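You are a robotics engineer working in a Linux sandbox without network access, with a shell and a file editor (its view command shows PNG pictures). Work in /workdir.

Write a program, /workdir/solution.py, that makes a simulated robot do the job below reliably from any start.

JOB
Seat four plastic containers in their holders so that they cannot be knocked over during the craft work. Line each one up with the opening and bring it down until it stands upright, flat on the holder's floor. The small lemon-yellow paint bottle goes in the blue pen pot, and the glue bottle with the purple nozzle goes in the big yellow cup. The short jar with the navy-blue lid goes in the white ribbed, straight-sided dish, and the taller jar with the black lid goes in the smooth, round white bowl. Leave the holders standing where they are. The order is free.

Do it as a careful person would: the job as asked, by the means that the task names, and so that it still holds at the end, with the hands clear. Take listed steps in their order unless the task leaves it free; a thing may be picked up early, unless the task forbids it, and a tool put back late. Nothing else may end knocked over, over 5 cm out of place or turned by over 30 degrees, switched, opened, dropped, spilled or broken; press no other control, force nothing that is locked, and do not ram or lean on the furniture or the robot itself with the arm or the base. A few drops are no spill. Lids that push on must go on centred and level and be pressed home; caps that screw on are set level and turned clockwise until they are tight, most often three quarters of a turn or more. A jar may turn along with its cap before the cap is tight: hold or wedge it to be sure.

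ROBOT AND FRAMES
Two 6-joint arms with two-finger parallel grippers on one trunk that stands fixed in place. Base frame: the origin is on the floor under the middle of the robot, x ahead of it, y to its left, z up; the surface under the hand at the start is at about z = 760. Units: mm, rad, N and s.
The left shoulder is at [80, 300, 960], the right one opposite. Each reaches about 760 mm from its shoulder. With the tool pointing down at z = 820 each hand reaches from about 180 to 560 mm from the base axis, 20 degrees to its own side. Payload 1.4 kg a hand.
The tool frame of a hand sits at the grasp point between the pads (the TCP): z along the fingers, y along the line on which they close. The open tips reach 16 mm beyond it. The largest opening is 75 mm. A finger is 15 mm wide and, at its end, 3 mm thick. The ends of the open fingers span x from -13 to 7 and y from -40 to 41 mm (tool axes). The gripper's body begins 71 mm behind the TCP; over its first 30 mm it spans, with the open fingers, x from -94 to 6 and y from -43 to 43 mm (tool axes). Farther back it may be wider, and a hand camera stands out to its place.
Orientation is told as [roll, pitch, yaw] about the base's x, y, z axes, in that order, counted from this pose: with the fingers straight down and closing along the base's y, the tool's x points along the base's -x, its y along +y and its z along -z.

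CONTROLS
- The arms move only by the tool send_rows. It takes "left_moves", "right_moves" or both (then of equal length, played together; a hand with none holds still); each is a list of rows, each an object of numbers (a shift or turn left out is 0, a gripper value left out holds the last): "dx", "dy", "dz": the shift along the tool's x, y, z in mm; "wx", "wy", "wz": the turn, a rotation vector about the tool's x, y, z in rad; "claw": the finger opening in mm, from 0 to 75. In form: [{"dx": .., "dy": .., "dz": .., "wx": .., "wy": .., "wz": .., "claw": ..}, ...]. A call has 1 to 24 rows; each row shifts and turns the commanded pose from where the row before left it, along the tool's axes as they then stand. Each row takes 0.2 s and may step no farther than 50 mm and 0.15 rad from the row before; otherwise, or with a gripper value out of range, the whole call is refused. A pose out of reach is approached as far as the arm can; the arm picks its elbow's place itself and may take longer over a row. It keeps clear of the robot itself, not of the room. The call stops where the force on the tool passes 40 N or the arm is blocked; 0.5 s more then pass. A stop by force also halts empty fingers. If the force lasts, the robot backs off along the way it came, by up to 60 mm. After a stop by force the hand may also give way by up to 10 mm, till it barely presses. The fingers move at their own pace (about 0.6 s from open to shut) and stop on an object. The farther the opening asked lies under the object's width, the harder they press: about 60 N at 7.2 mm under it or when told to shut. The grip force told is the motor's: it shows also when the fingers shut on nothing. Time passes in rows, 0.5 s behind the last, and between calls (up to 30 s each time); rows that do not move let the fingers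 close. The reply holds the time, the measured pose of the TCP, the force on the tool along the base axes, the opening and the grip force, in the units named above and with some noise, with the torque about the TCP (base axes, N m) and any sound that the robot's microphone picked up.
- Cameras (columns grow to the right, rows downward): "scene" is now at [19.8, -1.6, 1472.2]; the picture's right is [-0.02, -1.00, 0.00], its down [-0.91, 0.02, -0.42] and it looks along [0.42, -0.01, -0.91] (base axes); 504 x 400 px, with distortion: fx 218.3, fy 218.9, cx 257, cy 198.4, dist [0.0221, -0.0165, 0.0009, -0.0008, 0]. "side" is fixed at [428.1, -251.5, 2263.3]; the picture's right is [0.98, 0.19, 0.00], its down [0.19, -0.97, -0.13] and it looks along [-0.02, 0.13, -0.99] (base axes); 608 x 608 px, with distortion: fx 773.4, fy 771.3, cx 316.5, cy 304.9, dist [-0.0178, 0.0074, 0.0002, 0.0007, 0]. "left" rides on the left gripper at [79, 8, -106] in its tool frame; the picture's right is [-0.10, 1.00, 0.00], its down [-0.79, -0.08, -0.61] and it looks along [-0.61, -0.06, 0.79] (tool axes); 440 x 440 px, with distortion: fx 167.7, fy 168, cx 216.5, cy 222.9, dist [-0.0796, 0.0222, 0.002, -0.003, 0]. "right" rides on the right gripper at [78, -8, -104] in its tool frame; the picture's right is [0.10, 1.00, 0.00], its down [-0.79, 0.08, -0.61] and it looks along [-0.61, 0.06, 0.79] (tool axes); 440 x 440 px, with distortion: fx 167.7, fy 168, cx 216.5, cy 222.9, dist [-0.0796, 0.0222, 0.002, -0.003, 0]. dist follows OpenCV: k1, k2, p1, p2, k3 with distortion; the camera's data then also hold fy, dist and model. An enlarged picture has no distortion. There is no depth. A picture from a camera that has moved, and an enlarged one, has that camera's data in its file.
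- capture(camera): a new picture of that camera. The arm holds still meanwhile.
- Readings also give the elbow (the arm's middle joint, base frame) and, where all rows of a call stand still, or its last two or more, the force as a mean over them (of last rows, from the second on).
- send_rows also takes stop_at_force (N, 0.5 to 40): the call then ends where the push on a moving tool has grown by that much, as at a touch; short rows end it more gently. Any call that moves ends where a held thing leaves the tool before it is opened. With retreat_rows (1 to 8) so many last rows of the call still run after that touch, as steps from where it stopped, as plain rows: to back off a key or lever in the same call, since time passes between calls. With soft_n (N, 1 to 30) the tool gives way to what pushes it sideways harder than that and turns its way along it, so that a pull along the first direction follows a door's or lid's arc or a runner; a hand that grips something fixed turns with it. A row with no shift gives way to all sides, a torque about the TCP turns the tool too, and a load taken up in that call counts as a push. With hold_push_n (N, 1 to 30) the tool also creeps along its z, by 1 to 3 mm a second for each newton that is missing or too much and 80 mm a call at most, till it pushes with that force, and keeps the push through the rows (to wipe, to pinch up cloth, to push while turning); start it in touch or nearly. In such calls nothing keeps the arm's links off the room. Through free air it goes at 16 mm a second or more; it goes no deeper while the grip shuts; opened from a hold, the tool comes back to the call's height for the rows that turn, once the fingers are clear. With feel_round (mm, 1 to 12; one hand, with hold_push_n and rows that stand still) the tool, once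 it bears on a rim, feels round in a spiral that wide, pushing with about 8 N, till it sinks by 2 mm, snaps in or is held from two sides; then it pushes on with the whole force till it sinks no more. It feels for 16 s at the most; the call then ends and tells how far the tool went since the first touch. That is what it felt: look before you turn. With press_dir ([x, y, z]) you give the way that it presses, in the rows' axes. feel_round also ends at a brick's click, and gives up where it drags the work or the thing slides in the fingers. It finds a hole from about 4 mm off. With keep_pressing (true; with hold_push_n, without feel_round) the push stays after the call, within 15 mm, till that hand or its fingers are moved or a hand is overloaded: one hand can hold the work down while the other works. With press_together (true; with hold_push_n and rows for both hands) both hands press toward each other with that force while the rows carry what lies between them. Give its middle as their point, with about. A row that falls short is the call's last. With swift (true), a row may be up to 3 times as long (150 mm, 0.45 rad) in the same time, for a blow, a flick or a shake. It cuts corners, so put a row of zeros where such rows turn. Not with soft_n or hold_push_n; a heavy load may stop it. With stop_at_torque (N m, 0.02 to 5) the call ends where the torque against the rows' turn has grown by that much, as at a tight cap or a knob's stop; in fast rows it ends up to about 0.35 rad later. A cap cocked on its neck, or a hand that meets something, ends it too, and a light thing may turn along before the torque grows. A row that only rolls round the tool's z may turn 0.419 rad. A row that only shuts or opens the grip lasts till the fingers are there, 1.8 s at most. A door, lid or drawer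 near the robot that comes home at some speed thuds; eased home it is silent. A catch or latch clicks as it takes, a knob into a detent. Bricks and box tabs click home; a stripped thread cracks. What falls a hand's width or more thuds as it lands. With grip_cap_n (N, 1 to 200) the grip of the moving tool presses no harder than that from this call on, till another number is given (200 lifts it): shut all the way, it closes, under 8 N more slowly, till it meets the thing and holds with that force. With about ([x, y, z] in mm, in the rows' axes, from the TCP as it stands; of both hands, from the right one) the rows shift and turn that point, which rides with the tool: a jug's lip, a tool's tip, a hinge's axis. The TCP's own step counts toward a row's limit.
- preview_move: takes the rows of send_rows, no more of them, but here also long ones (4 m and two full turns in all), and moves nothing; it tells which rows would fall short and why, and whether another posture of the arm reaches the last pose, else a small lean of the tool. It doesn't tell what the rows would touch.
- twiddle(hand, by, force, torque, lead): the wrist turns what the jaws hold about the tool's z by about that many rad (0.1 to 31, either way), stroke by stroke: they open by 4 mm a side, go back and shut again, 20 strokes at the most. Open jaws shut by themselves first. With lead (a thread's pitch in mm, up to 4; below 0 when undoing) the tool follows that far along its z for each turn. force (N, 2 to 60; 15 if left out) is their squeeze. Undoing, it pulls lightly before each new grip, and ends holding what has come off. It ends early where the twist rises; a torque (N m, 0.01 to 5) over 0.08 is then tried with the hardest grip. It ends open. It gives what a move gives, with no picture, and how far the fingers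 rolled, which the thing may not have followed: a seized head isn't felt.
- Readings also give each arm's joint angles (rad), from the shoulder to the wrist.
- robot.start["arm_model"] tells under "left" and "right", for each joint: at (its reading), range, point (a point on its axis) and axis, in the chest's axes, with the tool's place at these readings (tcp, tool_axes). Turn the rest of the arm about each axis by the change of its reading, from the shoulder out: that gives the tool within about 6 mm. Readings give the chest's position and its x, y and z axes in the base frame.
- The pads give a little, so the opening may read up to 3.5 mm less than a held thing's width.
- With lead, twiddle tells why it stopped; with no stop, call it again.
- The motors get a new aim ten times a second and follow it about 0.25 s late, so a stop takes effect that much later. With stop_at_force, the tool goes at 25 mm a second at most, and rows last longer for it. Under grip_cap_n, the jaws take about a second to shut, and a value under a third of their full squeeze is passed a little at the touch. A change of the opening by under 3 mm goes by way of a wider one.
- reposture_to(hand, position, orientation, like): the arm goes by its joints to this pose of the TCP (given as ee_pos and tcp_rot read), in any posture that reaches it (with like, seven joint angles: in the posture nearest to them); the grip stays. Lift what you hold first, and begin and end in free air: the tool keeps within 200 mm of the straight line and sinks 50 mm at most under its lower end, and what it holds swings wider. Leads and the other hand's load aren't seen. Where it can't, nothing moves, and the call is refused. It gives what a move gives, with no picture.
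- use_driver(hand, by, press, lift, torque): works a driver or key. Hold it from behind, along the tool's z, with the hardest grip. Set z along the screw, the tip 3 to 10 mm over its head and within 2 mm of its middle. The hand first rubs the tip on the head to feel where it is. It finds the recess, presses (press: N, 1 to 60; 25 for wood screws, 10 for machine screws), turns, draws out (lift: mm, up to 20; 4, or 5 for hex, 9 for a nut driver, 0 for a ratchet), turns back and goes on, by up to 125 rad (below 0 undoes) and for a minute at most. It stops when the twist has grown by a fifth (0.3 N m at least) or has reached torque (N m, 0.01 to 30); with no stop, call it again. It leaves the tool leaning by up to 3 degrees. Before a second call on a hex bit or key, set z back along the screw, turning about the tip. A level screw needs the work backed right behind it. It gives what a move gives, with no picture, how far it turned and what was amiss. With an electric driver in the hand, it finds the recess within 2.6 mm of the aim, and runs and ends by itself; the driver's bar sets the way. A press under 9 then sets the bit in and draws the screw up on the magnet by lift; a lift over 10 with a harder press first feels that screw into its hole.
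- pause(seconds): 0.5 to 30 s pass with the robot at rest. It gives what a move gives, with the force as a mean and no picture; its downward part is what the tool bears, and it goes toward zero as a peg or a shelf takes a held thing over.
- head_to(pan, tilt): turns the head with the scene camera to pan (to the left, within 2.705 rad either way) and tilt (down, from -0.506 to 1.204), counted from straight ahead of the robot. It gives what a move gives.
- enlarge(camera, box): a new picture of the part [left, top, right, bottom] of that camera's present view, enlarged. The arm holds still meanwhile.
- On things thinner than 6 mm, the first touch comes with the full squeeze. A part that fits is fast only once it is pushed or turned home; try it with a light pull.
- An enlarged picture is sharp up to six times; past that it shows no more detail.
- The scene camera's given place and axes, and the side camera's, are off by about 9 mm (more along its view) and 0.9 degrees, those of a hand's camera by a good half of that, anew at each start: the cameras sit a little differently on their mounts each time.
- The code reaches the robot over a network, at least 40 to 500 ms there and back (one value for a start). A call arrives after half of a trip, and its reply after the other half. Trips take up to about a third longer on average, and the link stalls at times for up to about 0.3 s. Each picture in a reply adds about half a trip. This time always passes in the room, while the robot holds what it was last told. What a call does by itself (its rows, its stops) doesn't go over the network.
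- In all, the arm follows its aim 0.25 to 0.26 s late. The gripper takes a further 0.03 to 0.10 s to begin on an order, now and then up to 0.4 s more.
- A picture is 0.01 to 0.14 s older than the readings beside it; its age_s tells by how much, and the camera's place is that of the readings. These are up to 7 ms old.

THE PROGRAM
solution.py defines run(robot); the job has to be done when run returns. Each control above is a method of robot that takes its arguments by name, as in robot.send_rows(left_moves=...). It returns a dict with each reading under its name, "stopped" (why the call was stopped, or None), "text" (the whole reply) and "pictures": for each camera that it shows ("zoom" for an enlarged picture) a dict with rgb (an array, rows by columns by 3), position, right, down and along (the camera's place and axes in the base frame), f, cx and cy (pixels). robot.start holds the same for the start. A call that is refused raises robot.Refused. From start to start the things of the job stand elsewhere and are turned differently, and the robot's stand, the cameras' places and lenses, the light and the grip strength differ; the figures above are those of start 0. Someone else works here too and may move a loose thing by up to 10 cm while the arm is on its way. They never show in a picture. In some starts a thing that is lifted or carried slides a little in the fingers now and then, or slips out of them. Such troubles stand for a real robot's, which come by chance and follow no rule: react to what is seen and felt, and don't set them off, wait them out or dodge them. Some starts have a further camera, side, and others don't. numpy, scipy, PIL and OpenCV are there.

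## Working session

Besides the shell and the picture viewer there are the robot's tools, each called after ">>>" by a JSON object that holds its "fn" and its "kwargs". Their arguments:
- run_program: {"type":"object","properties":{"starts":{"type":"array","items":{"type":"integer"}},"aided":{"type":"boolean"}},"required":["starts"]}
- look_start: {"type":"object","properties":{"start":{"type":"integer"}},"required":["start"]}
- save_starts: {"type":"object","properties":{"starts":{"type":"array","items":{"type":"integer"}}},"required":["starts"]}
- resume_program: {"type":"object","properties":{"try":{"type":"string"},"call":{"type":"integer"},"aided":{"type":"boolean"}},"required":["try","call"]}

Start 0 reads:
clock: 0.0
left_ee_pos: [399.0, 297.0, 884.6]
left_tcp_rot: [-0.01, -0.009, -0.011]
left_contact_force: [0.8, -0.4, -1.4]
left_moment: [-0.01, -0.03, 0.0]
left_opening: 75.0
left_grasp_force: 0.1
left_joint angles: [0.005, 0.468, 0.0, 1.627, 1.038, 1.56, -0.005]
left_elbow: [198.9, 299.0, 1195.9]
right_ee_pos: [394.2, -298.4, 884.1]
right_tcp_rot: [0.005, 0.012, 0.008]
right_contact_force: [0.1, 0.1, -0.7]
right_moment: [-0.02, 0.01, 0.04]
right_opening: 75.0
right_grasp_force: 0.0
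right_joint angles: [0.003, 0.469, 0.0, 1.63, 1.056, 1.566, -0.005]
right_elbow: [199.0, -300.1, 1195.1]
chest position: [0.0, 0.0, 960.0]
chest axes: [[1.0, 0.0, 0.0], [0.0, 1.0, 0.0], [0.0, 0.0, 1.0]]
head pan, tilt: [-0.023, 1.138]
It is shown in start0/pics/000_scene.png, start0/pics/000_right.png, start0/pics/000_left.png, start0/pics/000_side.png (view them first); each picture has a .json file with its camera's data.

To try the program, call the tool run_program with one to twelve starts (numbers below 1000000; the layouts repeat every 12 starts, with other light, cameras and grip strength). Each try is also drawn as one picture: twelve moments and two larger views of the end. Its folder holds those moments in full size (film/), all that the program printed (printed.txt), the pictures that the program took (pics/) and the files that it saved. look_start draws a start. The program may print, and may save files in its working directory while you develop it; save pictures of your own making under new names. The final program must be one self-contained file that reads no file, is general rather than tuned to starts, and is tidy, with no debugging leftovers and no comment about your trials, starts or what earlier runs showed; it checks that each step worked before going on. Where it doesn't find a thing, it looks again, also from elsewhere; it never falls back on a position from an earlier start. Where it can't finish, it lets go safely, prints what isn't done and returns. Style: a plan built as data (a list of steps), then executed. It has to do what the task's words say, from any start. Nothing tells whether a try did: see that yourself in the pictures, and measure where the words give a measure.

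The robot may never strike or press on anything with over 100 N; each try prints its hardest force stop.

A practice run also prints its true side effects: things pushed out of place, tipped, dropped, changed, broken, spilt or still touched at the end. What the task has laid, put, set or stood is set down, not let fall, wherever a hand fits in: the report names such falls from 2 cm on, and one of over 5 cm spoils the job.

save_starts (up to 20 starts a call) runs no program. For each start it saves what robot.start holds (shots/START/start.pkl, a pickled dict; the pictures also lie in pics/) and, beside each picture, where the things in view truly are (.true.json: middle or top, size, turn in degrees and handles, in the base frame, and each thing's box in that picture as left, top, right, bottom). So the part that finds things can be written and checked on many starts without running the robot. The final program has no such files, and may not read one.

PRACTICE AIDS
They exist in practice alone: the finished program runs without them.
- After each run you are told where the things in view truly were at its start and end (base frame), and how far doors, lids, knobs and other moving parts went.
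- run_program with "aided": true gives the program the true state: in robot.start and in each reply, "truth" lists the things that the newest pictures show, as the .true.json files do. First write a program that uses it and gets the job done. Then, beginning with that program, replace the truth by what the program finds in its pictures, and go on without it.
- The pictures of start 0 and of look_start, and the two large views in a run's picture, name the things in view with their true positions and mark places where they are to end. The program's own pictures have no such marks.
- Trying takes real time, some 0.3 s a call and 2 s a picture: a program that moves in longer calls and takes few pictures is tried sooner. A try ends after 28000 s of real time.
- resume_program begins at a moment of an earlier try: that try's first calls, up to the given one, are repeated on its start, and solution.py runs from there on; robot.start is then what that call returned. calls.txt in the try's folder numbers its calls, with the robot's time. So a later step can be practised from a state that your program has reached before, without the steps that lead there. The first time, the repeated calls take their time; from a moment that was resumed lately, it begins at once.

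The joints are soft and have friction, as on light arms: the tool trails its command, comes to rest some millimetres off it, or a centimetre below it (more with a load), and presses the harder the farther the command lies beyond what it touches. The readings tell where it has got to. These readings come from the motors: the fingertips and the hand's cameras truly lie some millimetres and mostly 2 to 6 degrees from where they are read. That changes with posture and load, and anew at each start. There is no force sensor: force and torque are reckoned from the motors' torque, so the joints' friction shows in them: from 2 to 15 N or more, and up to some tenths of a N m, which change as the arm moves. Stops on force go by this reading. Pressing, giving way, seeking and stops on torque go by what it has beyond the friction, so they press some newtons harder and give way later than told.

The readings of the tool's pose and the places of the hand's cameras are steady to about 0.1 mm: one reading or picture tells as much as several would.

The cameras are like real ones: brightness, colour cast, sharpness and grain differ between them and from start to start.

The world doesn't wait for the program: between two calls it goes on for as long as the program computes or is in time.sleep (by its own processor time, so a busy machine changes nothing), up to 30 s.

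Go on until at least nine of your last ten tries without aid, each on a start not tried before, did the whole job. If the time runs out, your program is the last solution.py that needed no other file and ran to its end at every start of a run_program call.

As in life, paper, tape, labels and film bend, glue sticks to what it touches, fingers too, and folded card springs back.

```bash
cd /workdir; ls -laR . | head -50; cat start0/pics/*.json; nproc; free -g; python3 -c "import cv2, scipy, numpy, sys; print(cv2.__version__, scipy.__version__, numpy.__version__, sys.version)"; pip list 2>/dev/null
```

```text
.:
total 16
drwxr-xr-x  4 agent agent 4096 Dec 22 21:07 .
drwxr-xr-x 22 root  root  4096 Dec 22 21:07 ..
drwxr-xr-x  2 agent agent 4096 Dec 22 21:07 pics
drwxr-xr-x  3 agent agent 4096 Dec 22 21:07 start0

./pics:
total 8
drwxr-xr-x 2 agent agent 4096 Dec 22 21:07 .
drwxr-xr-x 4 agent agent 4096 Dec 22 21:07 ..

./start0:
total 12
drwxr-xr-x 3 agent agent 4096 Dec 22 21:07 .
drwxr-xr-x 4 agent agent 4096 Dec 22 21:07 ..
drwxr-xr-x 2 agent agent 4096 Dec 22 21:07 pics

./start0/pics:
total 1452
drwxr-xr-x 2 agent agent   4096 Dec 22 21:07 .
drwxr-xr-x 3 agent agent   4096 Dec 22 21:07 ..
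-rw-r--r-- 1 agent agent    272 Jan  1  1970 000_left.json
-rw-r--r-- 1 agent agent 303146 Jan  1  1970 000_left.png
-rw-r--r-- 1 agent agent    273 Jan  1  1970 000_right.json
-rw-r--r-- 1 agent agent 256346 Jan  1  1970 000_right.png
-rw-r--r-- 1 agent agent    273 Jan  1  1970 000_scene.json
-rw-r--r-- 1 agent agent 328558 Jan  1  1970 000_scene.png
-rw-r--r-- 1 agent agent    273 Jan  1  1970 000_side.json
-rw-r--r-- 1 agent agent 564143 Jan  1  1970 000_side.png
{"position": [317.3, 307.1, 990.4], "right": [0.1083, 0.9941, -0.0097], "down": [0.7814, -0.079, 0.619], "along": [0.6146, -0.0746, -0.7853], "f": 167.7, "cx": 216.5, "cy": 222.9, "fy": 168.0, "dist": [-0.0796, 0.0222, 0.002, -0.003, 0], "model": "radial", "age_s": 0.029}{"position": [317.9, -307.0, 988.6], "right": [-0.1066, 0.9943, 0.0053], "down": [0.7942, 0.0819, 0.6022], "along": [0.5983, 0.0684, -0.7983], "f": 167.7, "cx": 216.5, "cy": 222.9, "fy": 168.0, "dist": [-0.0796, 0.0222, 0.002, -0.003, 0], "model": "radial", "age_s": 0.031}{"position": [19.8, -1.6, 1472.2], "right": [-0.023, -0.9997, 0.0], "down": [-0.9073, 0.0209, -0.4199], "along": [0.4198, -0.0097, -0.9075], "f": 218.3, "cx": 257.0, "cy": 198.4, "fy": 218.9, "dist": [0.0221, -0.0165, 0.0009, -0.0008, 0], "model": "radial", "age_s": 0.049}{"position": [428.1, -251.5, 2263.3], "right": [0.9817, 0.1905, 0.0], "down": [0.189, -0.9737, -0.1274], "along": [-0.0243, 0.1251, -0.9919], "f": 773.4, "cx": 316.5, "cy": 304.9, "fy": 771.3, "dist": [-0.0178, 0.0074, 0.0002, 0.0007, 0], "model": "radial", "age_s": 0.066}2
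               total        used        free      shared  buff/cache   available
Mem:               3           0           3           0           0           3
Swap:              0           0           0
4.12.0 1.16.1 2.3.5 3.13.15 (main, Aug  5 2026, 12:25:43) [GCC 15.3.0]
```

View /workdir/start0/pics/000_scene.png

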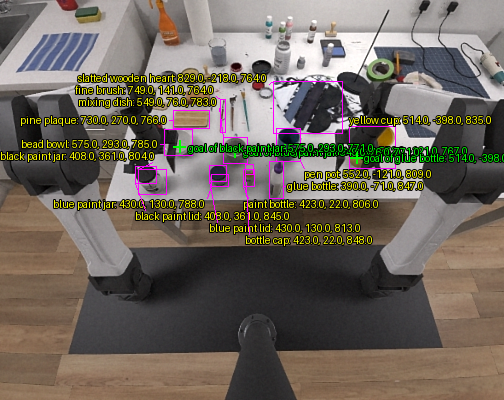

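View /workdir/start0/pics/000_side.png

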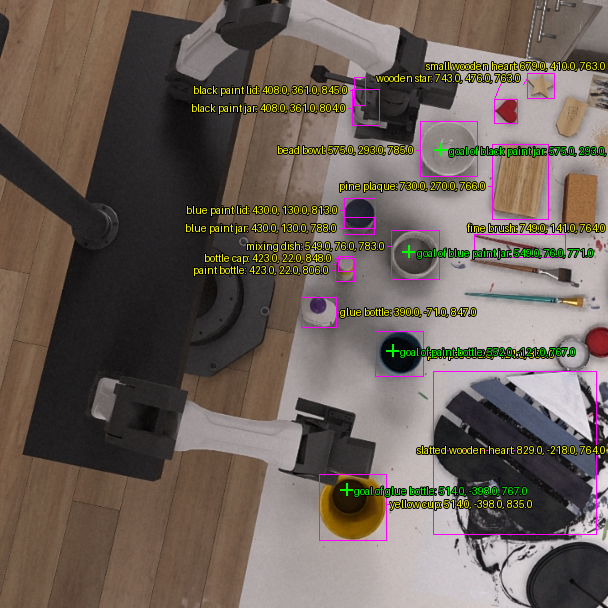

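View /workdir/start0/pics/000_left.png

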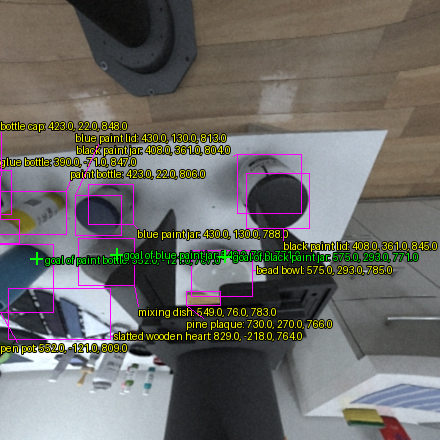

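View /workdir/start0/pics/000_right.png

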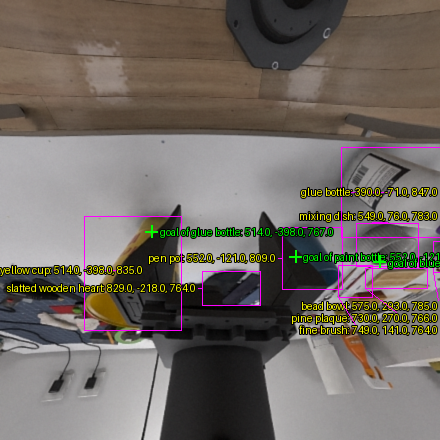

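>>> {"fn": "save_starts", "kwargs": {"starts": [0,1,2,3,4,5,6,7,8,9,10,11,12,13,14,15,16,17,18,19]}}

```text
shots/0: start.pkl, pics/000_scene.true.json, pics/000_right.true.json, pics/000_left.true.json, pics/000_side.true.json
start 1: the simulator could not run this start; take another
shots/2: start.pkl, pics/000_scene.true.json, pics/000_right.true.json, pics/000_left.true.json, pics/000_side.true.json
shots/3: start.pkl, pics/000_scene.true.json, pics/000_right.true.json, pics/000_left.true.json, pics/000_side.true.json
shots/4: start.pkl, pics/000_scene.true.json, pics/000_right.true.json, pics/000_left.true.json, pics/000_side.true.json
shots/5: start.pkl, pics/000_scene.true.json, pics/000_right.true.json, pics/000_left.true.json, pics/000_side.true.json
shots/6: start.pkl, pics/000_scene.true.json, pics/000_right.true.json, pics/000_left.true.json, pics/000_side.true.json
shots/7: start.pkl, pics/000_scene.true.json, pics/000_right.true.json, pics/000_left.true.json, pics/000_side.true.json
shots/8: start.pkl, pics/000_scene.true.json, pics/000_right.true.json, pics/000_left.true.json, pics/000_side.true.json
shots/9: start.pkl, pics/000_scene.true.json, pics/000_right.true.json, pics/000_left.true.json, pics/000_side.true.json
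shots/10: start.pkl, pics/000_scene.true.json, pics/000_right.true.json, pics/000_left.true.json, pics/000_side.true.json
shots/11: start.pkl, pics/000_scene.true.json, pics/000_right.true.json, pics/000_left.true.json, pics/000_side.true.json
shots/12: start.pkl, pics/000_scene.true.json, pics/000_right.true.json, pics/000_left.true.json, pics/000_side.true.json
start 13: the simulator could not run this start; take another
shots/14: start.pkl, pics/000_scene.true.json, pics/000_right.true.json, pics/000_left.true.json, pics/000_side.true.json
shots/15: start.pkl, pics/000_scene.true.json, pics/000_right.true.json, pics/000_left.true.json, pics/000_side.true.json
shots/16: start.pkl, pics/000_scene.true.json, pics/000_right.true.json, pics/000_left.true.json, pics/000_side.true.json
shots/17: start.pkl, pics/000_scene.true.json, pics/000_right.true.json, pics/000_left.true.json, pics/000_side.true.json
shots/18: start.pkl, pics/000_scene.true.json, pics/000_right.true.json, pics/000_left.true.json, pics/000_side.true.json
shots/19: start.pkl, pics/000_scene.true.json, pics/000_right.true.json, pics/000_left.true.json, pics/000_side.true.json
```

```bash
cd /workdir; ls shots/0 shots/0/pics; cat shots/0/pics/000_side.true.json; echo; python3 -c "
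import pickle,pprint
s=pickle.load(open('shots/0/start.pkl','rb'))
for k,v in s.items():
    if k=='pictures':
        for c,p in v.items(): print(c,{a:(b.shape if a=='rgb' else b) for a,b in p.items()})
    else: print(k, repr(v))
"
```

```text
shots/0:
pics
start.pkl

shots/0/pics:
000_left.json
000_left.png
000_left.true.json
000_right.json
000_right.png
000_right.true.json
000_scene.json
000_scene.png
000_scene.true.json
000_side.json
000_side.png
000_side.true.json
{"time_s": 0.0, "things": [{"name": "paint bottle", "centre": [423.0, 22.0, 806.0], "size": [35.0, 35.0, 93.0], "yaw": 131.0, "tilt": 0, "foot_top_z": [760.0, 853.0], "box": [335, 258, 354, 281]}, {"name": "pen pot", "centre": [552.0, -121.0, 809.0], "size": [78.0, 78.0, 98.0], "yaw": 76.0, "tilt": 0, "foot_top_z": [760.0, 858.0], "box": [375, 331, 423, 376]}, {"name": "blue paint jar", "centre": [430.0, 130.0, 788.0], "size": [57.0, 57.0, 56.0], "yaw": -90.0, "tilt": 0, "foot_top_z": [760.0, 816.0], "box": [343, 217, 374, 234]}, {"name": "mixing dish", "centre": [549.0, 76.0, 783.0], "size": [90.0, 88.0, 46.0], "yaw": 47.0, "tilt": 0, "foot_top_z": [760.0, 806.0], "box": [391, 230, 439, 279]}, {"name": "glue bottle", "centre": [390.0, -71.0, 847.0], "size": [66.0, 42.0, 175.0], "yaw": 177.0, "tilt": 0, "foot_top_z": [760.0, 935.0], "box": [301, 297, 336, 327]}, {"name": "yellow cup", "centre": [514.0, -398.0, 835.0], "size": [114.0, 111.0, 151.0], "yaw": 78.0, "tilt": 0, "foot_top_z": [760.0, 911.0], "box": [319, 474, 386, 540]}, {"name": "black paint jar", "centre": [408.0, 361.0, 804.0], "size": [68.0, 68.0, 88.0], "yaw": -92.0, "tilt": 0, "foot_top_z": [760.0, 848.0], "box": [352, 89, 379, 125]}, {"name": "bead bowl", "centre": [575.0, 293.0, 785.0], "size": [110.0, 107.0, 50.0], "yaw": -85.0, "tilt":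 0, "foot_top_z": [760.0, 810.0], "box": [420, 121, 477, 176]}, {"name": "black paint lid", "centre": [408.0, 361.0, 845.0], "size": [64.0, 62.0, 12.0], "yaw": -92.0, "tilt": 0, "foot_top_z": [839.0, 851.0], "box": [354, 77, 365, 105]}, {"name": "blue paint lid", "centre": [430.0, 130.0, 813.0], "size": [57.0, 56.0, 12.0], "yaw": -90.0, "tilt": 0, "foot_top_z": [807.0, 819.0], "box": [344, 198, 375, 228]}, {"name": "bottle cap", "centre": [423.0, 22.0, 848.0], "size": [26.0, 25.0, 17.0], "yaw": 131.0, "tilt": 0, "foot_top_z": [839.0, 856.0], "box": [338, 256, 353, 271]}, {"name": "small wooden heart", "centre": [679.0, 410.0, 763.0], "size": [50.0, 45.0, 6.0], "yaw": -80.0, "tilt": 0, "foot_top_z": [760.0, 766.0], "box": [494, 99, 517, 123]}, {"name": "pine plaque", "centre": [730.0, 270.0, 766.0], "size": [140.0, 90.0, 12.0], "yaw": -90.0, "tilt": 0, "foot_top_z": [760.0, 772.0], "box": [492, 144, 548, 219]}, {"name": "wooden star", "centre": [743.0, 476.0, 763.0], "size": [54.0, 52.0, 6.0], "yaw": -70.0, "tilt": 0, "foot_top_z": [760.0, 766.0], "box": [527, 73, 554, 98]}, {"name": "fine brush", "centre": [749.0, 141.0, 764.0], "size": [179.0, 8.0, 8.0], "yaw": -2.0, "tilt": 9, "foot_top_z": [758.0, 769.0], "box": [474, 234, 565, 257]}, {"name": "slatted wooden heart", "centre": [829.0, -218.0, 764.0], "size": [316.0, 302.0, 8.0], "yaw": 154.0, "tilt": 0, "foot_top_z": [760.0, 768.0], "box": [433, 371, 596, 534]}]}
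stopped None
text 'clock: 0.0\nleft_ee_pos: [399.0, 297.0, 884.6]\nleft_tcp_rot: [-0.01, -0.009, -0.011]\nleft_contact_force: [0.8, -0.4, -1.4]\nleft_moment: [-0.01, -0.03, 0.0]\nleft_opening: 75.0\nleft_grasp_force: 0.1\nleft_joint angles: [0.005, 0.468, 0.0, 1.627, 1.038, 1.56, -0.005]\nleft_elbow: [198.9, 299.0, 1195.9]\nright_ee_pos: [394.2, -298.4, 884.1]\nright_tcp_rot: [0.005, 0.012, 0.008]\nright_contact_force: [0.1, 0.1, -0.7]\nright_moment: [-0.02, 0.01, 0.04]\nright_opening: 75.0\nright_grasp_force: 0.0\nright_joint angles: [0.003, 0.469, 0.0, 1.63, 1.056, 1.566, -0.005]\nright_elbow: [199.0, -300.1, 1195.1]\nchest position: [0.0, 0.0, 960.0]\nchest axes: [[1.0, 0.0, 0.0], [0.0, 1.0, 0.0], [0.0, 0.0, 1.0]]\nhead pan, tilt: [-0.023, 1.138]'
clock 0.0
left_ee_pos [399.0, 297.0, 884.6]
left_tcp_rot [-0.01, -0.009, -0.011]
left_contact_force [0.8, -0.4, -1.4]
left_moment [-0.01, -0.03, 0.0]
left_opening 75.0
left_grasp_force 0.1
left_joint angles [0.005, 0.468, 0.0, 1.627, 1.038, 1.56, -0.005]
left_elbow [198.9, 299.0, 1195.9]
right_ee_pos [394.2, -298.4, 884.1]
right_tcp_rot [0.005, 0.012, 0.008]
right_contact_force [0.1, 0.1, -0.7]
right_moment [-0.02, 0.01, 0.04]
right_opening 75.0
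right_grasp_force 0.0
right_joint angles [0.003, 0.469, 0.0, 1.63, 1.056, 1.566, -0.005]
right_elbow [199.0, -300.1, 1195.1]
chest position [0.0, 0.0, 960.0]
chest axes [[1.0, 0.0, 0.0], [0.0, 1.0, 0.0], [0.0, 0.0, 1.0]]
head pan, tilt [-0.023, 1.138]
scene {'position': array([  19.8,   -1.6, 1472.2]), 'right': array([-0.023 , -0.9997,  0.    ]), 'down': array([-0.9073,  0.0209, -0.4199]), 'along': array([ 0.4198, -0.0097, -0.9075]), 'f': 218.3, 'cx': 257.0, 'cy': 198.4, 'fy': 218.9, 'dist': array([ 0.0221, -0.0165,  0.0009, -0.0008,  0.    ]), 'model': 'radial', 'age_s': 0.049, 'rgb': (400, 504, 3)}
right {'position': array([ 317.9, -307. ,  988.6]), 'right': array([-0.1066,  0.9943,  0.0053]), 'down': array([0.7942, 0.0819, 0.6022]), 'along': array([ 0.5983,  0.0684, -0.7983]), 'f': 167.7, 'cx': 216.5, 'cy': 222.9, 'fy': 168.0, 'dist': array([-0.0796,  0.0222,  0.002 , -0.003 ,  0.    ]), 'model': 'radial', 'age_s': 0.031, 'rgb': (440, 440, 3)}
left {'position': array([317.3, 307.1, 990.4]), 'right': array([ 0.1083,  0.9941, -0.0097]), 'down': array([ 0.7814, -0.079 ,  0.619 ]), 'along': array([ 0.6146, -0.0746, -0.7853]), 'f': 167.7, 'cx': 216.5, 'cy': 222.9, 'fy': 168.0, 'dist': array([-0.0796,  0.0222,  0.002 , -0.003 ,  0.    ]), 'model': 'radial', 'age_s': 0.029, 'rgb': (440, 440, 3)}
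side {'position': array([ 428.1, -251.5, 2263.3]), 'right': array([0.9817, 0.1905, 0.    ]), 'down': array([ 0.189 , -0.9737, -0.1274]), 'along': array([-0.0243,  0.1251, -0.9919]), 'f': 773.4, 'cx': 316.5, 'cy': 304.9, 'fy': 771.3, 'dist': array([-0.0178,  0.0074,  0.0002,  0.0007,  0.    ]), 'model': 'radial', 'age_s': 0.066, 'rgb': (608, 608, 3)}
arm_model {'left': {'at': [0.00471, 0.46722, 0.0, 1.62734, 1.03917, 1.56085, -0.00611], 'range': [[-2.58309, 3.01942], [-1.53589, 2.05949], [0.0, 0.0], [0.03491, 3.05433], [-1.53589, 1.53589], [0.03491, 3.10669], [-2.05949, 2.05949]], 'point': [[60.0, 300.0, -40.9], [80.0, 299.9, 0.0], [80.0, 299.9, 0.0], [198.9, 299.3, 235.7], [441.1, 298.2, 165.1], [481.1, 298.0, 91.5], [441.9, 297.8, 55.9]], 'axis': [[0.0, 0.0, -1.0], [0.0047, 1.0, 0.0], [0.0, 0.0, 0.0], [0.0047, 1.0, 0.0], [0.0047, 1.0, 0.0], [1.0, -0.0047, 0.008], [-0.0079, 0.01, 0.9999]], 'slides': [False, False, False, False, False, False, False], 'tcp': [399.0, 297.0, -75.5], 'tool_axes': [[-0.9999, 0.0108, -0.008], [0.0109, 0.9999, -0.0099], [0.0079, -0.01, -0.9999]]}, 'right': {'at': [0.00314, 0.46932, 0.0, 1.62996, 1.05523, 1.56591, -0.00593], 'range': [[-2.58309, 3.01942], [-1.53589, 2.05949], [0.0, 0.0], [0.03491, 3.05433], [-1.53589, 1.53589], [0.03491, 3.10669], [-2.05949, 2.05949]], 'point': [[60.0, -300.0, -40.9], [80.0, -299.9, 0.0], [80.0, -299.9, 0.0], [199.4, -299.5, 235.5], [441.2, -298.8, 163.7], [479.8, -298.7, 89.2], [439.8, -298.6, 54.5]], 'axis': [[0.0, 0.0, 1.0], [-0.0032, 1.0, 0.0], [0.0, 0.0, 0.0], [-0.0032, 1.0, 0.0], [-0.0032, 1.0, 0.0], [-0.9999, -0.0032, 0.0128], [-0.0128, 0.0049, -0.9999]], 'slides': [False, False, False, False, False, False, False], 'tcp': [394.2, -298.4, -76.0], 'tool_axes': [[-0.9999, -0.0092, 0.0128], [-0.0091, 0.9999, 0.005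], [-0.0128, 0.0049, -0.9999]]}}
```

```bash
cd /workdir; cat > /tmp/lay.py <<'E'
import json,glob,pickle,sys,os
N=['paint bottle','pen pot','glue bottle','yellow cup','blue paint jar','mixing dish','black paint jar','bead bowl']
for s in sorted(int(x) for x in os.listdir('shots')):
    T={}
    for f in glob.glob(f'shots/{s}/pics/*.true.json'):
        for t in json.load(open(f))['things']: T[t['name']]=t
    if not T: continue
    st=pickle.load(open(f'shots/{s}/start.pkl','rb'))
    print('start',s, st['left_ee_pos'],st['right_ee_pos'],st['head pan, tilt'],list(st['pictures']), st['pictures']['scene']['position'], [round(st['pictures'][c]['f']) for c in st['pictures']], st['pictures'].get('side',{}).get('position'))
    for n in N:
        t=T.get(n)
        print('   ',n,t and (t['centre'],t['size'],t['yaw'],t['foot_top_z']))
    print('    other',[(n,T[n]['centre']) for n in T if n not in N and 'lid' not in n and 'cap' not in n])
E
python3 /tmp/lay.py
```

```text
start 0 [399.0, 297.0, 884.6] [394.2, -298.4, 884.1] [-0.023, 1.138] ['scene', 'right', 'left', 'side'] [  19.8   -1.6 1472.2] [218, 168, 168, 773] [ 428.1 -251.5 2263.3]
    paint bottle ([423.0, 22.0, 806.0], [35.0, 35.0, 93.0], 131.0, [760.0, 853.0])
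    pen pot ([552.0, -121.0, 809.0], [78.0, 78.0, 98.0], 76.0, [760.0, 858.0])
    glue bottle ([390.0, -71.0, 847.0], [66.0, 42.0, 175.0], 177.0, [760.0, 935.0])
    yellow cup ([514.0, -398.0, 835.0], [114.0, 111.0, 151.0], 78.0, [760.0, 911.0])
    blue paint jar ([430.0, 130.0, 788.0], [57.0, 57.0, 56.0], -90.0, [760.0, 816.0])
    mixing dish ([549.0, 76.0, 783.0], [90.0, 88.0, 46.0], 47.0, [760.0, 806.0])
    black paint jar ([408.0, 361.0, 804.0], [68.0, 68.0, 88.0], -92.0, [760.0, 848.0])
    bead bowl ([575.0, 293.0, 785.0], [110.0, 107.0, 50.0], -85.0, [760.0, 810.0])
    other [('small wooden heart', [679.0, 410.0, 763.0]), ('pine plaque', [730.0, 270.0, 766.0]), ('wooden star', [743.0, 476.0, 763.0]), ('fine brush', [749.0, 141.0, 764.0]), ('slatted wooden heart', [829.0, -218.0, 764.0])]
start 2 [397.9, 300.1, 885.6] [397.1, -300.9, 884.8] [-0.171, 0.808] ['scene', 'right', 'left', 'side'] [  41.8  -15.1 1497.9] [218, 168, 168, 595] [ 566.7 -229.3 1869.8]
    paint bottle ([531.0, -54.0, 806.0], [35.0, 35.0, 93.0], -102.0, [760.0, 853.0])
    pen pot ([618.0, -137.0, 809.0], [78.0, 78.0, 98.0], 177.0, [760.0, 858.0])
    glue bottle ([427.0, -143.0, 847.0], [66.0, 42.0, 175.0], 141.0, [760.0, 935.0])
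    yellow cup ([581.0, -336.0, 835.0], [114.0, 111.0, 151.0], -60.0, [760.0, 911.0])
    blue paint jar ([480.0, 130.0, 788.0], [57.0, 57.0, 56.0], -90.0, [760.0, 816.0])
    mixing dish ([600.0, 87.0, 783.0], [90.0, 88.0, 46.0], -127.0, [760.0, 806.0])
    black paint jar ([491.0, 310.0, 804.0], [68.0, 68.0, 88.0], -88.0, [760.0, 848.0])
    bead bowl ([622.0, 241.0, 785.0], [110.0, 107.0, 50.0], -76.0, [760.0, 810.0])
    other [('small wooden heart', [729.0, 410.0, 763.0]), ('pine plaque', [780.0, 270.0, 766.0]), ('wooden star', [793.0, 476.0, 763.0])]
start 3 [397.1, 299.6, 885.2] [397.6, -300.9, 884.3] [0.037, 0.843] ['scene', 'right', 'left', 'side'] [  41.     3.2 1495. ] [233, 168, 168, 557] [ 588.8 -331.6 1860.3]
    paint bottle ([441.0, 8.0, 806.0], [35.0, 35.0, 93.0], -36.0, [760.0, 853.0])
    pen pot ([592.0, -109.0, 809.0], [78.0, 78.0, 98.0], 48.0, [760.0, 858.0])
    glue bottle ([573.0, -228.0, 847.0], [66.0, 42.0, 175.0], -148.0, [760.0, 935.0])
    yellow cup ([549.0, -379.0, 835.0], [114.0, 111.0, 151.0], -173.0, [760.0, 911.0])
    blue paint jar ([480.0, 130.0, 788.0], [57.0, 57.0, 56.0], -90.0, [760.0, 816.0])
    mixing dish ([624.0, 110.0, 783.0], [90.0, 88.0, 46.0], -127.0, [760.0, 806.0])
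    black paint jar ([481.0, 395.0, 804.0], [68.0, 68.0, 88.0], -51.0, [760.0, 848.0])
    bead bowl ([487.0, 269.0, 785.0], [110.0, 107.0, 50.0], -175.0, [760.0, 810.0])
    other [('small wooden heart', [729.0, 410.0, 763.0]), ('pine plaque', [780.0, 270.0, 766.0]), ('wooden star', [793.0, 476.0, 763.0])]
start 4 [397.4, 297.4, 884.8] [307.5, -299.7, 884.3] [-0.15, 0.885] ['scene', 'right', 'left', 'side'] [  37.5  -12.7 1491.4] [233, 168, 168, 566] [ 485.  -282.1 1849.9]
    paint bottle ([451.0, -109.0, 806.0], [35.0, 35.0, 93.0], 32.0, [760.0, 853.0])
    pen pot ([545.0, -131.0, 809.0], [78.0, 78.0, 98.0], -64.0, [760.0, 858.0])
    glue bottle ([407.0, -208.0, 847.0], [66.0, 42.0, 175.0], -38.0, [760.0, 935.0])
    yellow cup ([475.0, -350.0, 835.0], [114.0, 111.0, 151.0], -84.0, [760.0, 911.0])
    blue paint jar ([430.0, 80.0, 788.0], [57.0, 57.0, 56.0], -90.0, [760.0, 816.0])
    mixing dish ([538.0, 21.0, 783.0], [90.0, 88.0, 46.0], -162.0, [760.0, 806.0])
    black paint jar ([438.0, 199.0, 804.0], [68.0, 68.0, 88.0], 9.0, [760.0, 848.0])
    bead bowl ([566.0, 275.0, 785.0], [110.0, 107.0, 50.0], -73.0, [760.0, 810.0])
    other [('small wooden heart', [679.0, 360.0, 763.0]), ('pine plaque', [730.0, 220.0, 766.0]), ('wooden star', [743.0, 426.0, 763.0]), ('fine brush', [749.0, 91.0, 764.0]), ('wooden tag', [810.0, 370.0, 763.0])]
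start 5 [396.6, 297.7, 884.9] [301.0, -245.6, 884.4] [-0.019, 0.845] ['scene', 'right', 'left', 'side'] [  40.9   -1.6 1494.7] [217, 168, 168, 549] [ 355.7 -241.1 1864.7]
    paint bottle ([399.0, -18.0, 806.0], [35.0, 35.0, 93.0], -168.0, [760.0, 853.0])
    pen pot ([529.0, -35.0, 809.0], [78.0, 78.0, 98.0], 70.0, [760.0, 858.0])
    glue bottle ([386.0, -239.0, 847.0], [66.0, 42.0, 175.0], -89.0, [760.0, 935.0])
    yellow cup ([475.0, -354.0, 835.0], [114.0, 111.0, 151.0], -177.0, [760.0, 911.0])
    blue paint jar ([430.0, 130.0, 788.0], [57.0, 57.0, 56.0], -90.0, [760.0, 816.0])
    mixing dish ([562.0, 111.0, 783.0], [90.0, 88.0, 46.0], -118.0, [760.0, 806.0])
    black paint jar ([445.0, 328.0, 804.0], [68.0, 68.0, 88.0], -141.0, [760.0, 848.0])
    bead bowl ([568.0, 299.0, 785.0], [110.0, 107.0, 50.0], 4.0, [760.0, 810.0])
    other [('small wooden heart', [679.0, 410.0, 763.0]), ('pine plaque', [730.0, 270.0, 766.0]), ('wooden star', [743.0, 476.0, 763.0]), ('fine brush', [749.0, 141.0, 764.0]), ('wooden tag', [810.0, 420.0, 763.0])]
start 6 [396.9, 302.5, 885.6] [397.2, -299.6, 884.6] [-0.033, 0.956] ['scene', 'right', 'left', 'side'] [  33.6   -2.6 1485.4] [266, 168, 168, 477] [ 317.1  -49.  1909. ]
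    paint bottle ([427.0, 44.0, 806.0], [35.0, 35.0, 93.0], 130.0, [760.0, 853.0])
    pen pot ([600.0, -157.0, 809.0], [78.0, 78.0, 98.0], -52.0, [760.0, 858.0])
    glue bottle ([468.0, -115.0, 847.0], [66.0, 42.0, 175.0], -45.0, [760.0, 935.0])
    yellow cup ([530.0, -317.0, 835.0], [114.0, 111.0, 151.0], -18.0, [760.0, 911.0])
    blue paint jar ([480.0, 130.0, 788.0], [57.0, 57.0, 56.0], -90.0, [760.0, 816.0])
    mixing dish ([623.0, 125.0, 783.0], [90.0, 88.0, 46.0], -76.0, [760.0, 806.0])
    black paint jar ([442.0, 307.0, 804.0], [68.0, 68.0, 88.0], 46.0, [760.0, 848.0])
    bead bowl ([603.0, 360.0, 785.0], [110.0, 107.0, 50.0], 51.0, [760.0, 810.0])
    other [('small wooden heart', [729.0, 410.0, 763.0]), ('pine plaque', [780.0, 270.0, 766.0]), ('wooden star', [793.0, 476.0, 763.0])]
start 7 [397.6, 300.6, 885.4] [396.7, -300.5, 884.7] [-0.138, 0.897] ['scene', 'right', 'left', 'side'] [  37.   -11.5 1490.3] [218, 168, 168, 818] [   5.1 -292.4 2154.3]
    paint bottle ([439.0, 24.0, 806.0], [35.0, 35.0, 93.0], -50.0, [760.0, 853.0])
    pen pot ([522.0, -175.0, 809.0], [78.0, 78.0, 98.0], 173.0, [760.0, 858.0])
    glue bottle ([413.0, -216.0, 847.0], [66.0, 42.0, 175.0], -176.0, [760.0, 935.0])
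    yellow cup ([515.0, -359.0, 835.0], [114.0, 111.0, 151.0], -44.0, [760.0, 911.0])
    blue paint jar ([430.0, 130.0, 788.0], [57.0, 57.0, 56.0], -90.0, [760.0, 816.0])
    mixing dish ([570.0, 113.0, 783.0], [90.0, 88.0, 46.0], -44.0, [760.0, 806.0])
    black paint jar ([416.0, 317.0, 804.0], [68.0, 68.0, 88.0], 64.0, [760.0, 848.0])
    bead bowl ([601.0, 273.0, 785.0], [110.0, 107.0, 50.0], 98.0, [760.0, 810.0])
    other [('small wooden heart', [679.0, 410.0, 763.0]), ('pine plaque', [730.0, 270.0, 766.0]), ('wooden star', [743.0, 476.0, 763.0]), ('fine brush', [749.0, 141.0, 764.0]), ('slatted wooden heart', [829.0, -218.0, 764.0])]
start 8 [397.6, 300.9, 885.2] [396.8, -302.4, 884.3] [0.063, 0.859] ['scene', 'right', 'left', 'side'] [  39.9    5.4 1493.6] [210, 168, 168, 822] [ 141.   455.1 2189.1]
    paint bottle ([561.0, 46.0, 806.0], [35.0, 35.0, 93.0], -157.0, [760.0, 853.0])
    pen pot ([483.0, -67.0, 809.0], [78.0, 78.0, 98.0], -44.0, [760.0, 858.0])
    glue bottle ([412.0, 35.0, 847.0], [66.0, 42.0, 175.0], -15.0, [760.0, 935.0])
    yellow cup ([527.0, -252.0, 835.0], [114.0, 111.0, 151.0], 58.0, [760.0, 911.0])
    blue paint jar ([430.0, 180.0, 788.0], [57.0, 57.0, 56.0], -90.0, [760.0, 816.0])
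    mixing dish ([550.0, 159.0, 783.0], [90.0, 88.0, 46.0], -15.0, [760.0, 806.0])
    black paint jar ([402.0, 345.0, 804.0], [68.0, 68.0, 88.0], 144.0, [760.0, 848.0])
    bead bowl ([543.0, 421.0, 785.0], [110.0, 107.0, 50.0], 102.0, [760.0, 810.0])
    other [('small wooden heart', [679.0, 460.0, 763.0]), ('pine plaque', [730.0, 320.0, 766.0]), ('fine brush', [749.0, 191.0, 764.0]), ('wooden star', [743.0, 526.0, 763.0]), ('wide brush', [760.0, 146.0, 765.0])]
start 9 [397.7, 301.7, 885.5] [396.9, -302.5, 884.1] [0.073, 1.07] ['scene', 'right', 'left', 'side'] [  25.1    5.2 1476.8] [264, 168, 168, 512] [1055.9  268.6 1643.3]
    paint bottle ([454.0, 39.0, 806.0], [35.0, 35.0, 93.0], 167.0, [760.0, 853.0])
    pen pot ([503.0, -84.0, 809.0], [78.0, 78.0, 98.0], -159.0, [760.0, 858.0])
    glue bottle ([497.0, -193.0, 847.0], [66.0, 42.0, 175.0], 52.0, [760.0, 935.0])
    yellow cup ([514.0, -344.0, 835.0], [114.0, 111.0, 151.0], -111.0, [760.0, 911.0])
    blue paint jar ([430.0, 180.0, 788.0], [57.0, 57.0, 56.0], -90.0, [760.0, 816.0])
    mixing dish ([561.0, 43.0, 783.0], [90.0, 88.0, 46.0], 91.0, [760.0, 806.0])
    black paint jar ([440.0, 444.0, 804.0], [68.0, 68.0, 88.0], 134.0, [760.0, 848.0])
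    bead bowl ([444.0, 302.0, 785.0], [110.0, 107.0, 50.0], 101.0, [760.0, 810.0])
    other [('small wooden heart', [679.0, 460.0, 763.0]), ('pine plaque', [730.0, 320.0, 766.0]), ('fine brush', [749.0, 191.0, 764.0]), ('wooden star', [743.0, 526.0, 763.0]), ('wide brush', [760.0, 146.0, 765.0])]
start 10 [397.6, 301.5, 885.1] [306.8, -301.9, 884.3] [0.01, 1.059] ['scene', 'right', 'left', 'side'] [2.6100e+01 8.0000e-01 1.4775e+03] [262, 168, 168, 644] [ 582.5 -302.2 1790.4]
    paint bottle ([446.0, 20.0, 806.0], [35.0, 35.0, 93.0], -152.0, [760.0, 853.0])
    pen pot ([599.0, -116.0, 809.0], [78.0, 78.0, 98.0], 164.0, [760.0, 858.0])
    glue bottle ([462.0, -124.0, 847.0], [66.0, 42.0, 175.0], -125.0, [760.0, 935.0])
    yellow cup ([466.0, -295.0, 835.0], [114.0, 111.0, 151.0], -9.0, [760.0, 911.0])
    blue paint jar ([480.0, 130.0, 788.0], [57.0, 57.0, 56.0], -90.0, [760.0, 816.0])
    mixing dish ([595.0, 69.0, 783.0], [90.0, 88.0, 46.0], -174.0, [760.0, 806.0])
    black paint jar ([458.0, 283.0, 804.0], [68.0, 68.0, 88.0], -21.0, [760.0, 848.0])
    bead bowl ([595.0, 237.0, 785.0], [110.0, 107.0, 50.0], 20.0, [760.0, 810.0])
    other [('small wooden heart', [729.0, 410.0, 763.0]), ('pine plaque', [780.0, 270.0, 766.0]), ('wooden star', [793.0, 476.0, 763.0])]
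start 11 [399.0, 303.3, 885.9] [296.9, -247.2, 884.7] [0.059, 1.133] ['scene', 'right', 'left', 'side'] [  20.1    3.9 1472.5] [210, 168, 168, 740] [ 365.3  242.7 2223.8]
    paint bottle ([393.0, -36.0, 806.0], [35.0, 35.0, 93.0], 156.0, [760.0, 853.0])
    pen pot ([535.0, -67.0, 809.0], [78.0, 78.0, 98.0], -29.0, [760.0, 858.0])
    glue bottle ([403.0, -256.0, 847.0], [66.0, 42.0, 175.0], -31.0, [760.0, 935.0])
    yellow cup ([537.0, -286.0, 835.0], [114.0, 111.0, 151.0], -173.0, [760.0, 911.0])
    blue paint jar ([430.0, 130.0, 788.0], [57.0, 57.0, 56.0], -90.0, [760.0, 816.0])
    mixing dish ([544.0, 56.0, 783.0], [90.0, 88.0, 46.0], -70.0, [760.0, 806.0])
    black paint jar ([427.0, 382.0, 804.0], [68.0, 68.0, 88.0], 3.0, [760.0, 848.0])
    bead bowl ([603.0, 286.0, 785.0], [110.0, 107.0, 50.0], -96.0, [760.0, 810.0])
    other [('small wooden heart', [679.0, 410.0, 763.0]), ('pine plaque', [730.0, 270.0, 766.0]), ('wooden star', [743.0, 476.0, 763.0]), ('fine brush', [749.0, 141.0, 764.0]), ('wooden tag', [810.0, 420.0, 763.0])]
start 12 [399.7, 301.2, 885.2] [394.1, -302.8, 883.9] [-0.126, 0.869] ['scene', 'right', 'left', 'side'] [  38.8  -10.8 1492.7] [235, 168, 168, 789] [ 201.8 -516.5 2173. ]
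    paint bottle ([423.0, 22.0, 806.0], [35.0, 35.0, 93.0], 131.0, [760.0, 853.0])
    pen pot ([552.0, -121.0, 809.0], [78.0, 78.0, 98.0], 76.0, [760.0, 858.0])
    glue bottle ([390.0, -71.0, 847.0], [66.0, 42.0, 175.0], 177.0, [760.0, 935.0])
    yellow cup ([514.0, -398.0, 835.0], [114.0, 111.0, 151.0], 78.0, [760.0, 911.0])
    blue paint jar ([430.0, 130.0, 788.0], [57.0, 57.0, 56.0], -90.0, [760.0, 816.0])
    mixing dish ([549.0, 76.0, 783.0], [90.0, 88.0, 46.0], 47.0, [760.0, 806.0])
    black paint jar ([408.0, 361.0, 804.0], [68.0, 68.0, 88.0], -92.0, [760.0, 848.0])
    bead bowl ([575.0, 293.0, 785.0], [110.0, 107.0, 50.0], -85.0, [760.0, 810.0])
    other [('small wooden heart', [679.0, 410.0, 763.0]), ('pine plaque', [730.0, 270.0, 766.0]), ('wooden star', [743.0, 476.0, 763.0]), ('fine brush', [749.0, 141.0, 764.0]), ('slatted wooden heart', [829.0, -218.0, 764.0])]
start 14 [398.2, 301.8, 885.8] [396.9, -300.8, 884.7] [-0.122, 1.004] ['scene', 'right', 'left', 'side'] [  29.7   -9.3 1481.8] [224, 168, 168, 586] [ 549.1 -258.9 1865.2]
    paint bottle ([531.0, -54.0, 806.0], [35.0, 35.0, 93.0], -102.0, [760.0, 853.0])
    pen pot ([618.0, -137.0, 809.0], [78.0, 78.0, 98.0], 177.0, [760.0, 858.0])
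    glue bottle ([427.0, -143.0, 847.0], [66.0, 42.0, 175.0], 141.0, [760.0, 935.0])
    yellow cup ([581.0, -336.0, 835.0], [114.0, 111.0, 151.0], -60.0, [760.0, 911.0])
    blue paint jar ([480.0, 130.0, 788.0], [57.0, 57.0, 56.0], -90.0, [760.0, 816.0])
    mixing dish ([600.0, 87.0, 783.0], [90.0, 88.0, 46.0], -127.0, [760.0, 806.0])
    black paint jar ([491.0, 310.0, 804.0], [68.0, 68.0, 88.0], -88.0, [760.0, 848.0])
    bead bowl ([622.0, 241.0, 785.0], [110.0, 107.0, 50.0], -76.0, [760.0, 810.0])
    other [('small wooden heart', [729.0, 410.0, 763.0]), ('pine plaque', [780.0, 270.0, 766.0]), ('wooden star', [793.0, 476.0, 763.0])]
start 15 [396.7, 300.7, 884.9] [397.4, -302.0, 884.3] [0.024, 0.977] ['scene', 'right', 'left', 'side'] [  32.2    1.9 1483.8] [244, 168, 168, 562] [ 595.1 -324.7 1861.9]
    paint bottle ([441.0, 8.0, 806.0], [35.0, 35.0, 93.0], -36.0, [760.0, 853.0])
    pen pot ([592.0, -109.0, 809.0], [78.0, 78.0, 98.0], 48.0, [760.0, 858.0])
    glue bottle ([573.0, -228.0, 847.0], [66.0, 42.0, 175.0], -148.0, [760.0, 935.0])
    yellow cup ([549.0, -379.0, 835.0], [114.0, 111.0, 151.0], -173.0, [760.0, 911.0])
    blue paint jar ([480.0, 130.0, 788.0], [57.0, 57.0, 56.0], -90.0, [760.0, 816.0])
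    mixing dish ([624.0, 110.0, 783.0], [90.0, 88.0, 46.0], -127.0, [760.0, 806.0])
    black paint jar ([481.0, 395.0, 804.0], [68.0, 68.0, 88.0], -51.0, [760.0, 848.0])
    bead bowl ([487.0, 269.0, 785.0], [110.0, 107.0, 50.0], -175.0, [760.0, 810.0])
    other [('small wooden heart', [729.0, 410.0, 763.0]), ('pine plaque', [780.0, 270.0, 766.0]), ('wooden star', [793.0, 476.0, 763.0])]
start 16 [397.3, 300.7, 885.2] [307.4, -297.8, 884.7] [-0.066, 0.904] ['scene', 'right', 'left', 'side'] [  37.    -5.5 1489.6] [255, 168, 168, 536] [ 563.5  185.9 1845.4]
    paint bottle ([451.0, -109.0, 806.0], [35.0, 35.0, 93.0], 32.0, [760.0, 853.0])
    pen pot ([545.0, -131.0, 809.0], [78.0, 78.0, 98.0], -64.0, [760.0, 858.0])
    glue bottle ([407.0, -208.0, 847.0], [66.0, 42.0, 175.0], -38.0, [760.0, 935.0])
    yellow cup ([475.0, -350.0, 835.0], [114.0, 111.0, 151.0], -84.0, [760.0, 911.0])
    blue paint jar ([430.0, 80.0, 788.0], [57.0, 57.0, 56.0], -90.0, [760.0, 816.0])
    mixing dish ([538.0, 21.0, 783.0], [90.0, 88.0, 46.0], -162.0, [760.0, 806.0])
    black paint jar ([438.0, 199.0, 804.0], [68.0, 68.0, 88.0], 9.0, [760.0, 848.0])
    bead bowl ([566.0, 275.0, 785.0], [110.0, 107.0, 50.0], -73.0, [760.0, 810.0])
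    other [('small wooden heart', [679.0, 360.0, 763.0]), ('pine plaque', [730.0, 220.0, 766.0]), ('wooden star', [743.0, 426.0, 763.0]), ('fine brush', [749.0, 91.0, 764.0]), ('wooden tag', [810.0, 370.0, 763.0])]
start 17 [397.1, 302.3, 884.9] [300.7, -244.7, 884.7] [-0.089, 0.948] ['scene', 'right', 'left', 'side'] [  35.8   -7.3 1483.4] [237, 168, 168, 764] [ 275.9 -406.6 2176.1]
    paint bottle ([399.0, -18.0, 806.0], [35.0, 35.0, 93.0], -168.0, [760.0, 853.0])
    pen pot ([529.0, -35.0, 809.0], [78.0, 78.0, 98.0], 70.0, [760.0, 858.0])
    glue bottle ([386.0, -239.0, 847.0], [66.0, 42.0, 175.0], -89.0, [760.0, 935.0])
    yellow cup ([475.0, -354.0, 835.0], [114.0, 111.0, 151.0], -177.0, [760.0, 911.0])
    blue paint jar ([430.0, 130.0, 788.0], [57.0, 57.0, 56.0], -90.0, [760.0, 816.0])
    mixing dish ([562.0, 111.0, 783.0], [90.0, 88.0, 46.0], -118.0, [760.0, 806.0])
    black paint jar ([445.0, 328.0, 804.0], [68.0, 68.0, 88.0], -141.0, [760.0, 848.0])
    bead bowl ([568.0, 299.0, 785.0], [110.0, 107.0, 50.0], 4.0, [760.0, 810.0])
    other [('small wooden heart', [679.0, 410.0, 763.0]), ('pine plaque', [730.0, 270.0, 766.0]), ('wooden star', [743.0, 476.0, 763.0]), ('fine brush', [749.0, 141.0, 764.0]), ('wooden tag', [810.0, 420.0, 763.0])]
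start 18 [396.9, 300.9, 885.3] [396.9, -301.8, 884.3] [-0.201, 1.122] ['scene', 'right', 'left', 'side'] [  19.7  -13.3 1473.2] [208, 168, 168, 508] [ 689.8  -46.6 1877.4]
    paint bottle ([427.0, 44.0, 806.0], [35.0, 35.0, 93.0], 130.0, [760.0, 853.0])
    pen pot ([600.0, -157.0, 809.0], [78.0, 78.0, 98.0], -52.0, [760.0, 858.0])
    glue bottle ([468.0, -115.0, 847.0], [66.0, 42.0, 175.0], -45.0, [760.0, 935.0])
    yellow cup ([530.0, -317.0, 835.0], [114.0, 111.0, 151.0], -18.0, [760.0, 911.0])
    blue paint jar ([480.0, 130.0, 788.0], [57.0, 57.0, 56.0], -90.0, [760.0, 816.0])
    mixing dish ([623.0, 125.0, 783.0], [90.0, 88.0, 46.0], -76.0, [760.0, 806.0])
    black paint jar ([442.0, 307.0, 804.0], [68.0, 68.0, 88.0], 46.0, [760.0, 848.0])
    bead bowl ([603.0, 360.0, 785.0], [110.0, 107.0, 50.0], 51.0, [760.0, 810.0])
    other [('small wooden heart', [729.0, 410.0, 763.0]), ('pine plaque', [780.0, 270.0, 766.0]), ('wooden star', [793.0, 476.0, 763.0])]
start 19 [397.4, 300.0, 885.2] [396.4, -300.6, 884.3] [-0.04, 0.84] ['scene', 'right', 'left', 'side'] [  41.2   -3.6 1495.2] [207, 168, 168, 493] [ 422.1 -164.1 1892.2]
    paint bottle ([439.0, 24.0, 806.0], [35.0, 35.0, 93.0], -50.0, [760.0, 853.0])
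    pen pot ([522.0, -175.0, 809.0], [78.0, 78.0, 98.0], 173.0, [760.0, 858.0])
    glue bottle ([413.0, -216.0, 847.0], [66.0, 42.0, 175.0], -176.0, [760.0, 935.0])
    yellow cup ([515.0, -359.0, 835.0], [114.0, 111.0, 151.0], -44.0, [760.0, 911.0])
    blue paint jar ([430.0, 130.0, 788.0], [57.0, 57.0, 56.0], -90.0, [760.0, 816.0])
    mixing dish ([570.0, 113.0, 783.0], [90.0, 88.0, 46.0], -44.0, [760.0, 806.0])
    black paint jar ([416.0, 317.0, 804.0], [68.0, 68.0, 88.0], 64.0, [760.0, 848.0])
    bead bowl ([601.0, 273.0, 785.0], [110.0, 107.0, 50.0], 98.0, [760.0, 810.0])
    other [('small wooden heart', [679.0, 410.0, 763.0]), ('pine plaque', [730.0, 270.0, 766.0]), ('wooden star', [743.0, 476.0, 763.0]), ('fine brush', [749.0, 141.0, 764.0]), ('slatted wooden heart', [829.0, -218.0, 764.0])]
```

```bash
cd /workdir; mkdir -p v; python3 -c "
import pickle,numpy as np,cv2
ims=[];sc=[]
for s in [0,2,3,4,5,6,7,8,9,10,11,12]:
    st=pickle.load(open(f'shots/{s}/start.pkl','rb'))
    ims.append(cv2.resize(st['pictures']['side']['rgb'],(500,500),interpolation=cv2.INTER_AREA)); sc.append(st['pictures']['scene']['rgb'])
def g(ims,n): return np.vstack([np.hstack(ims[i:i+n]) for i in range(0,len(ims),n)])
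cv2.imwrite('v/side.png',g(ims,4)[...,::-1]);cv2.imwrite('v/scene.png',g(sc,4)[...,::-1])
"
```

```text
(no output)
```

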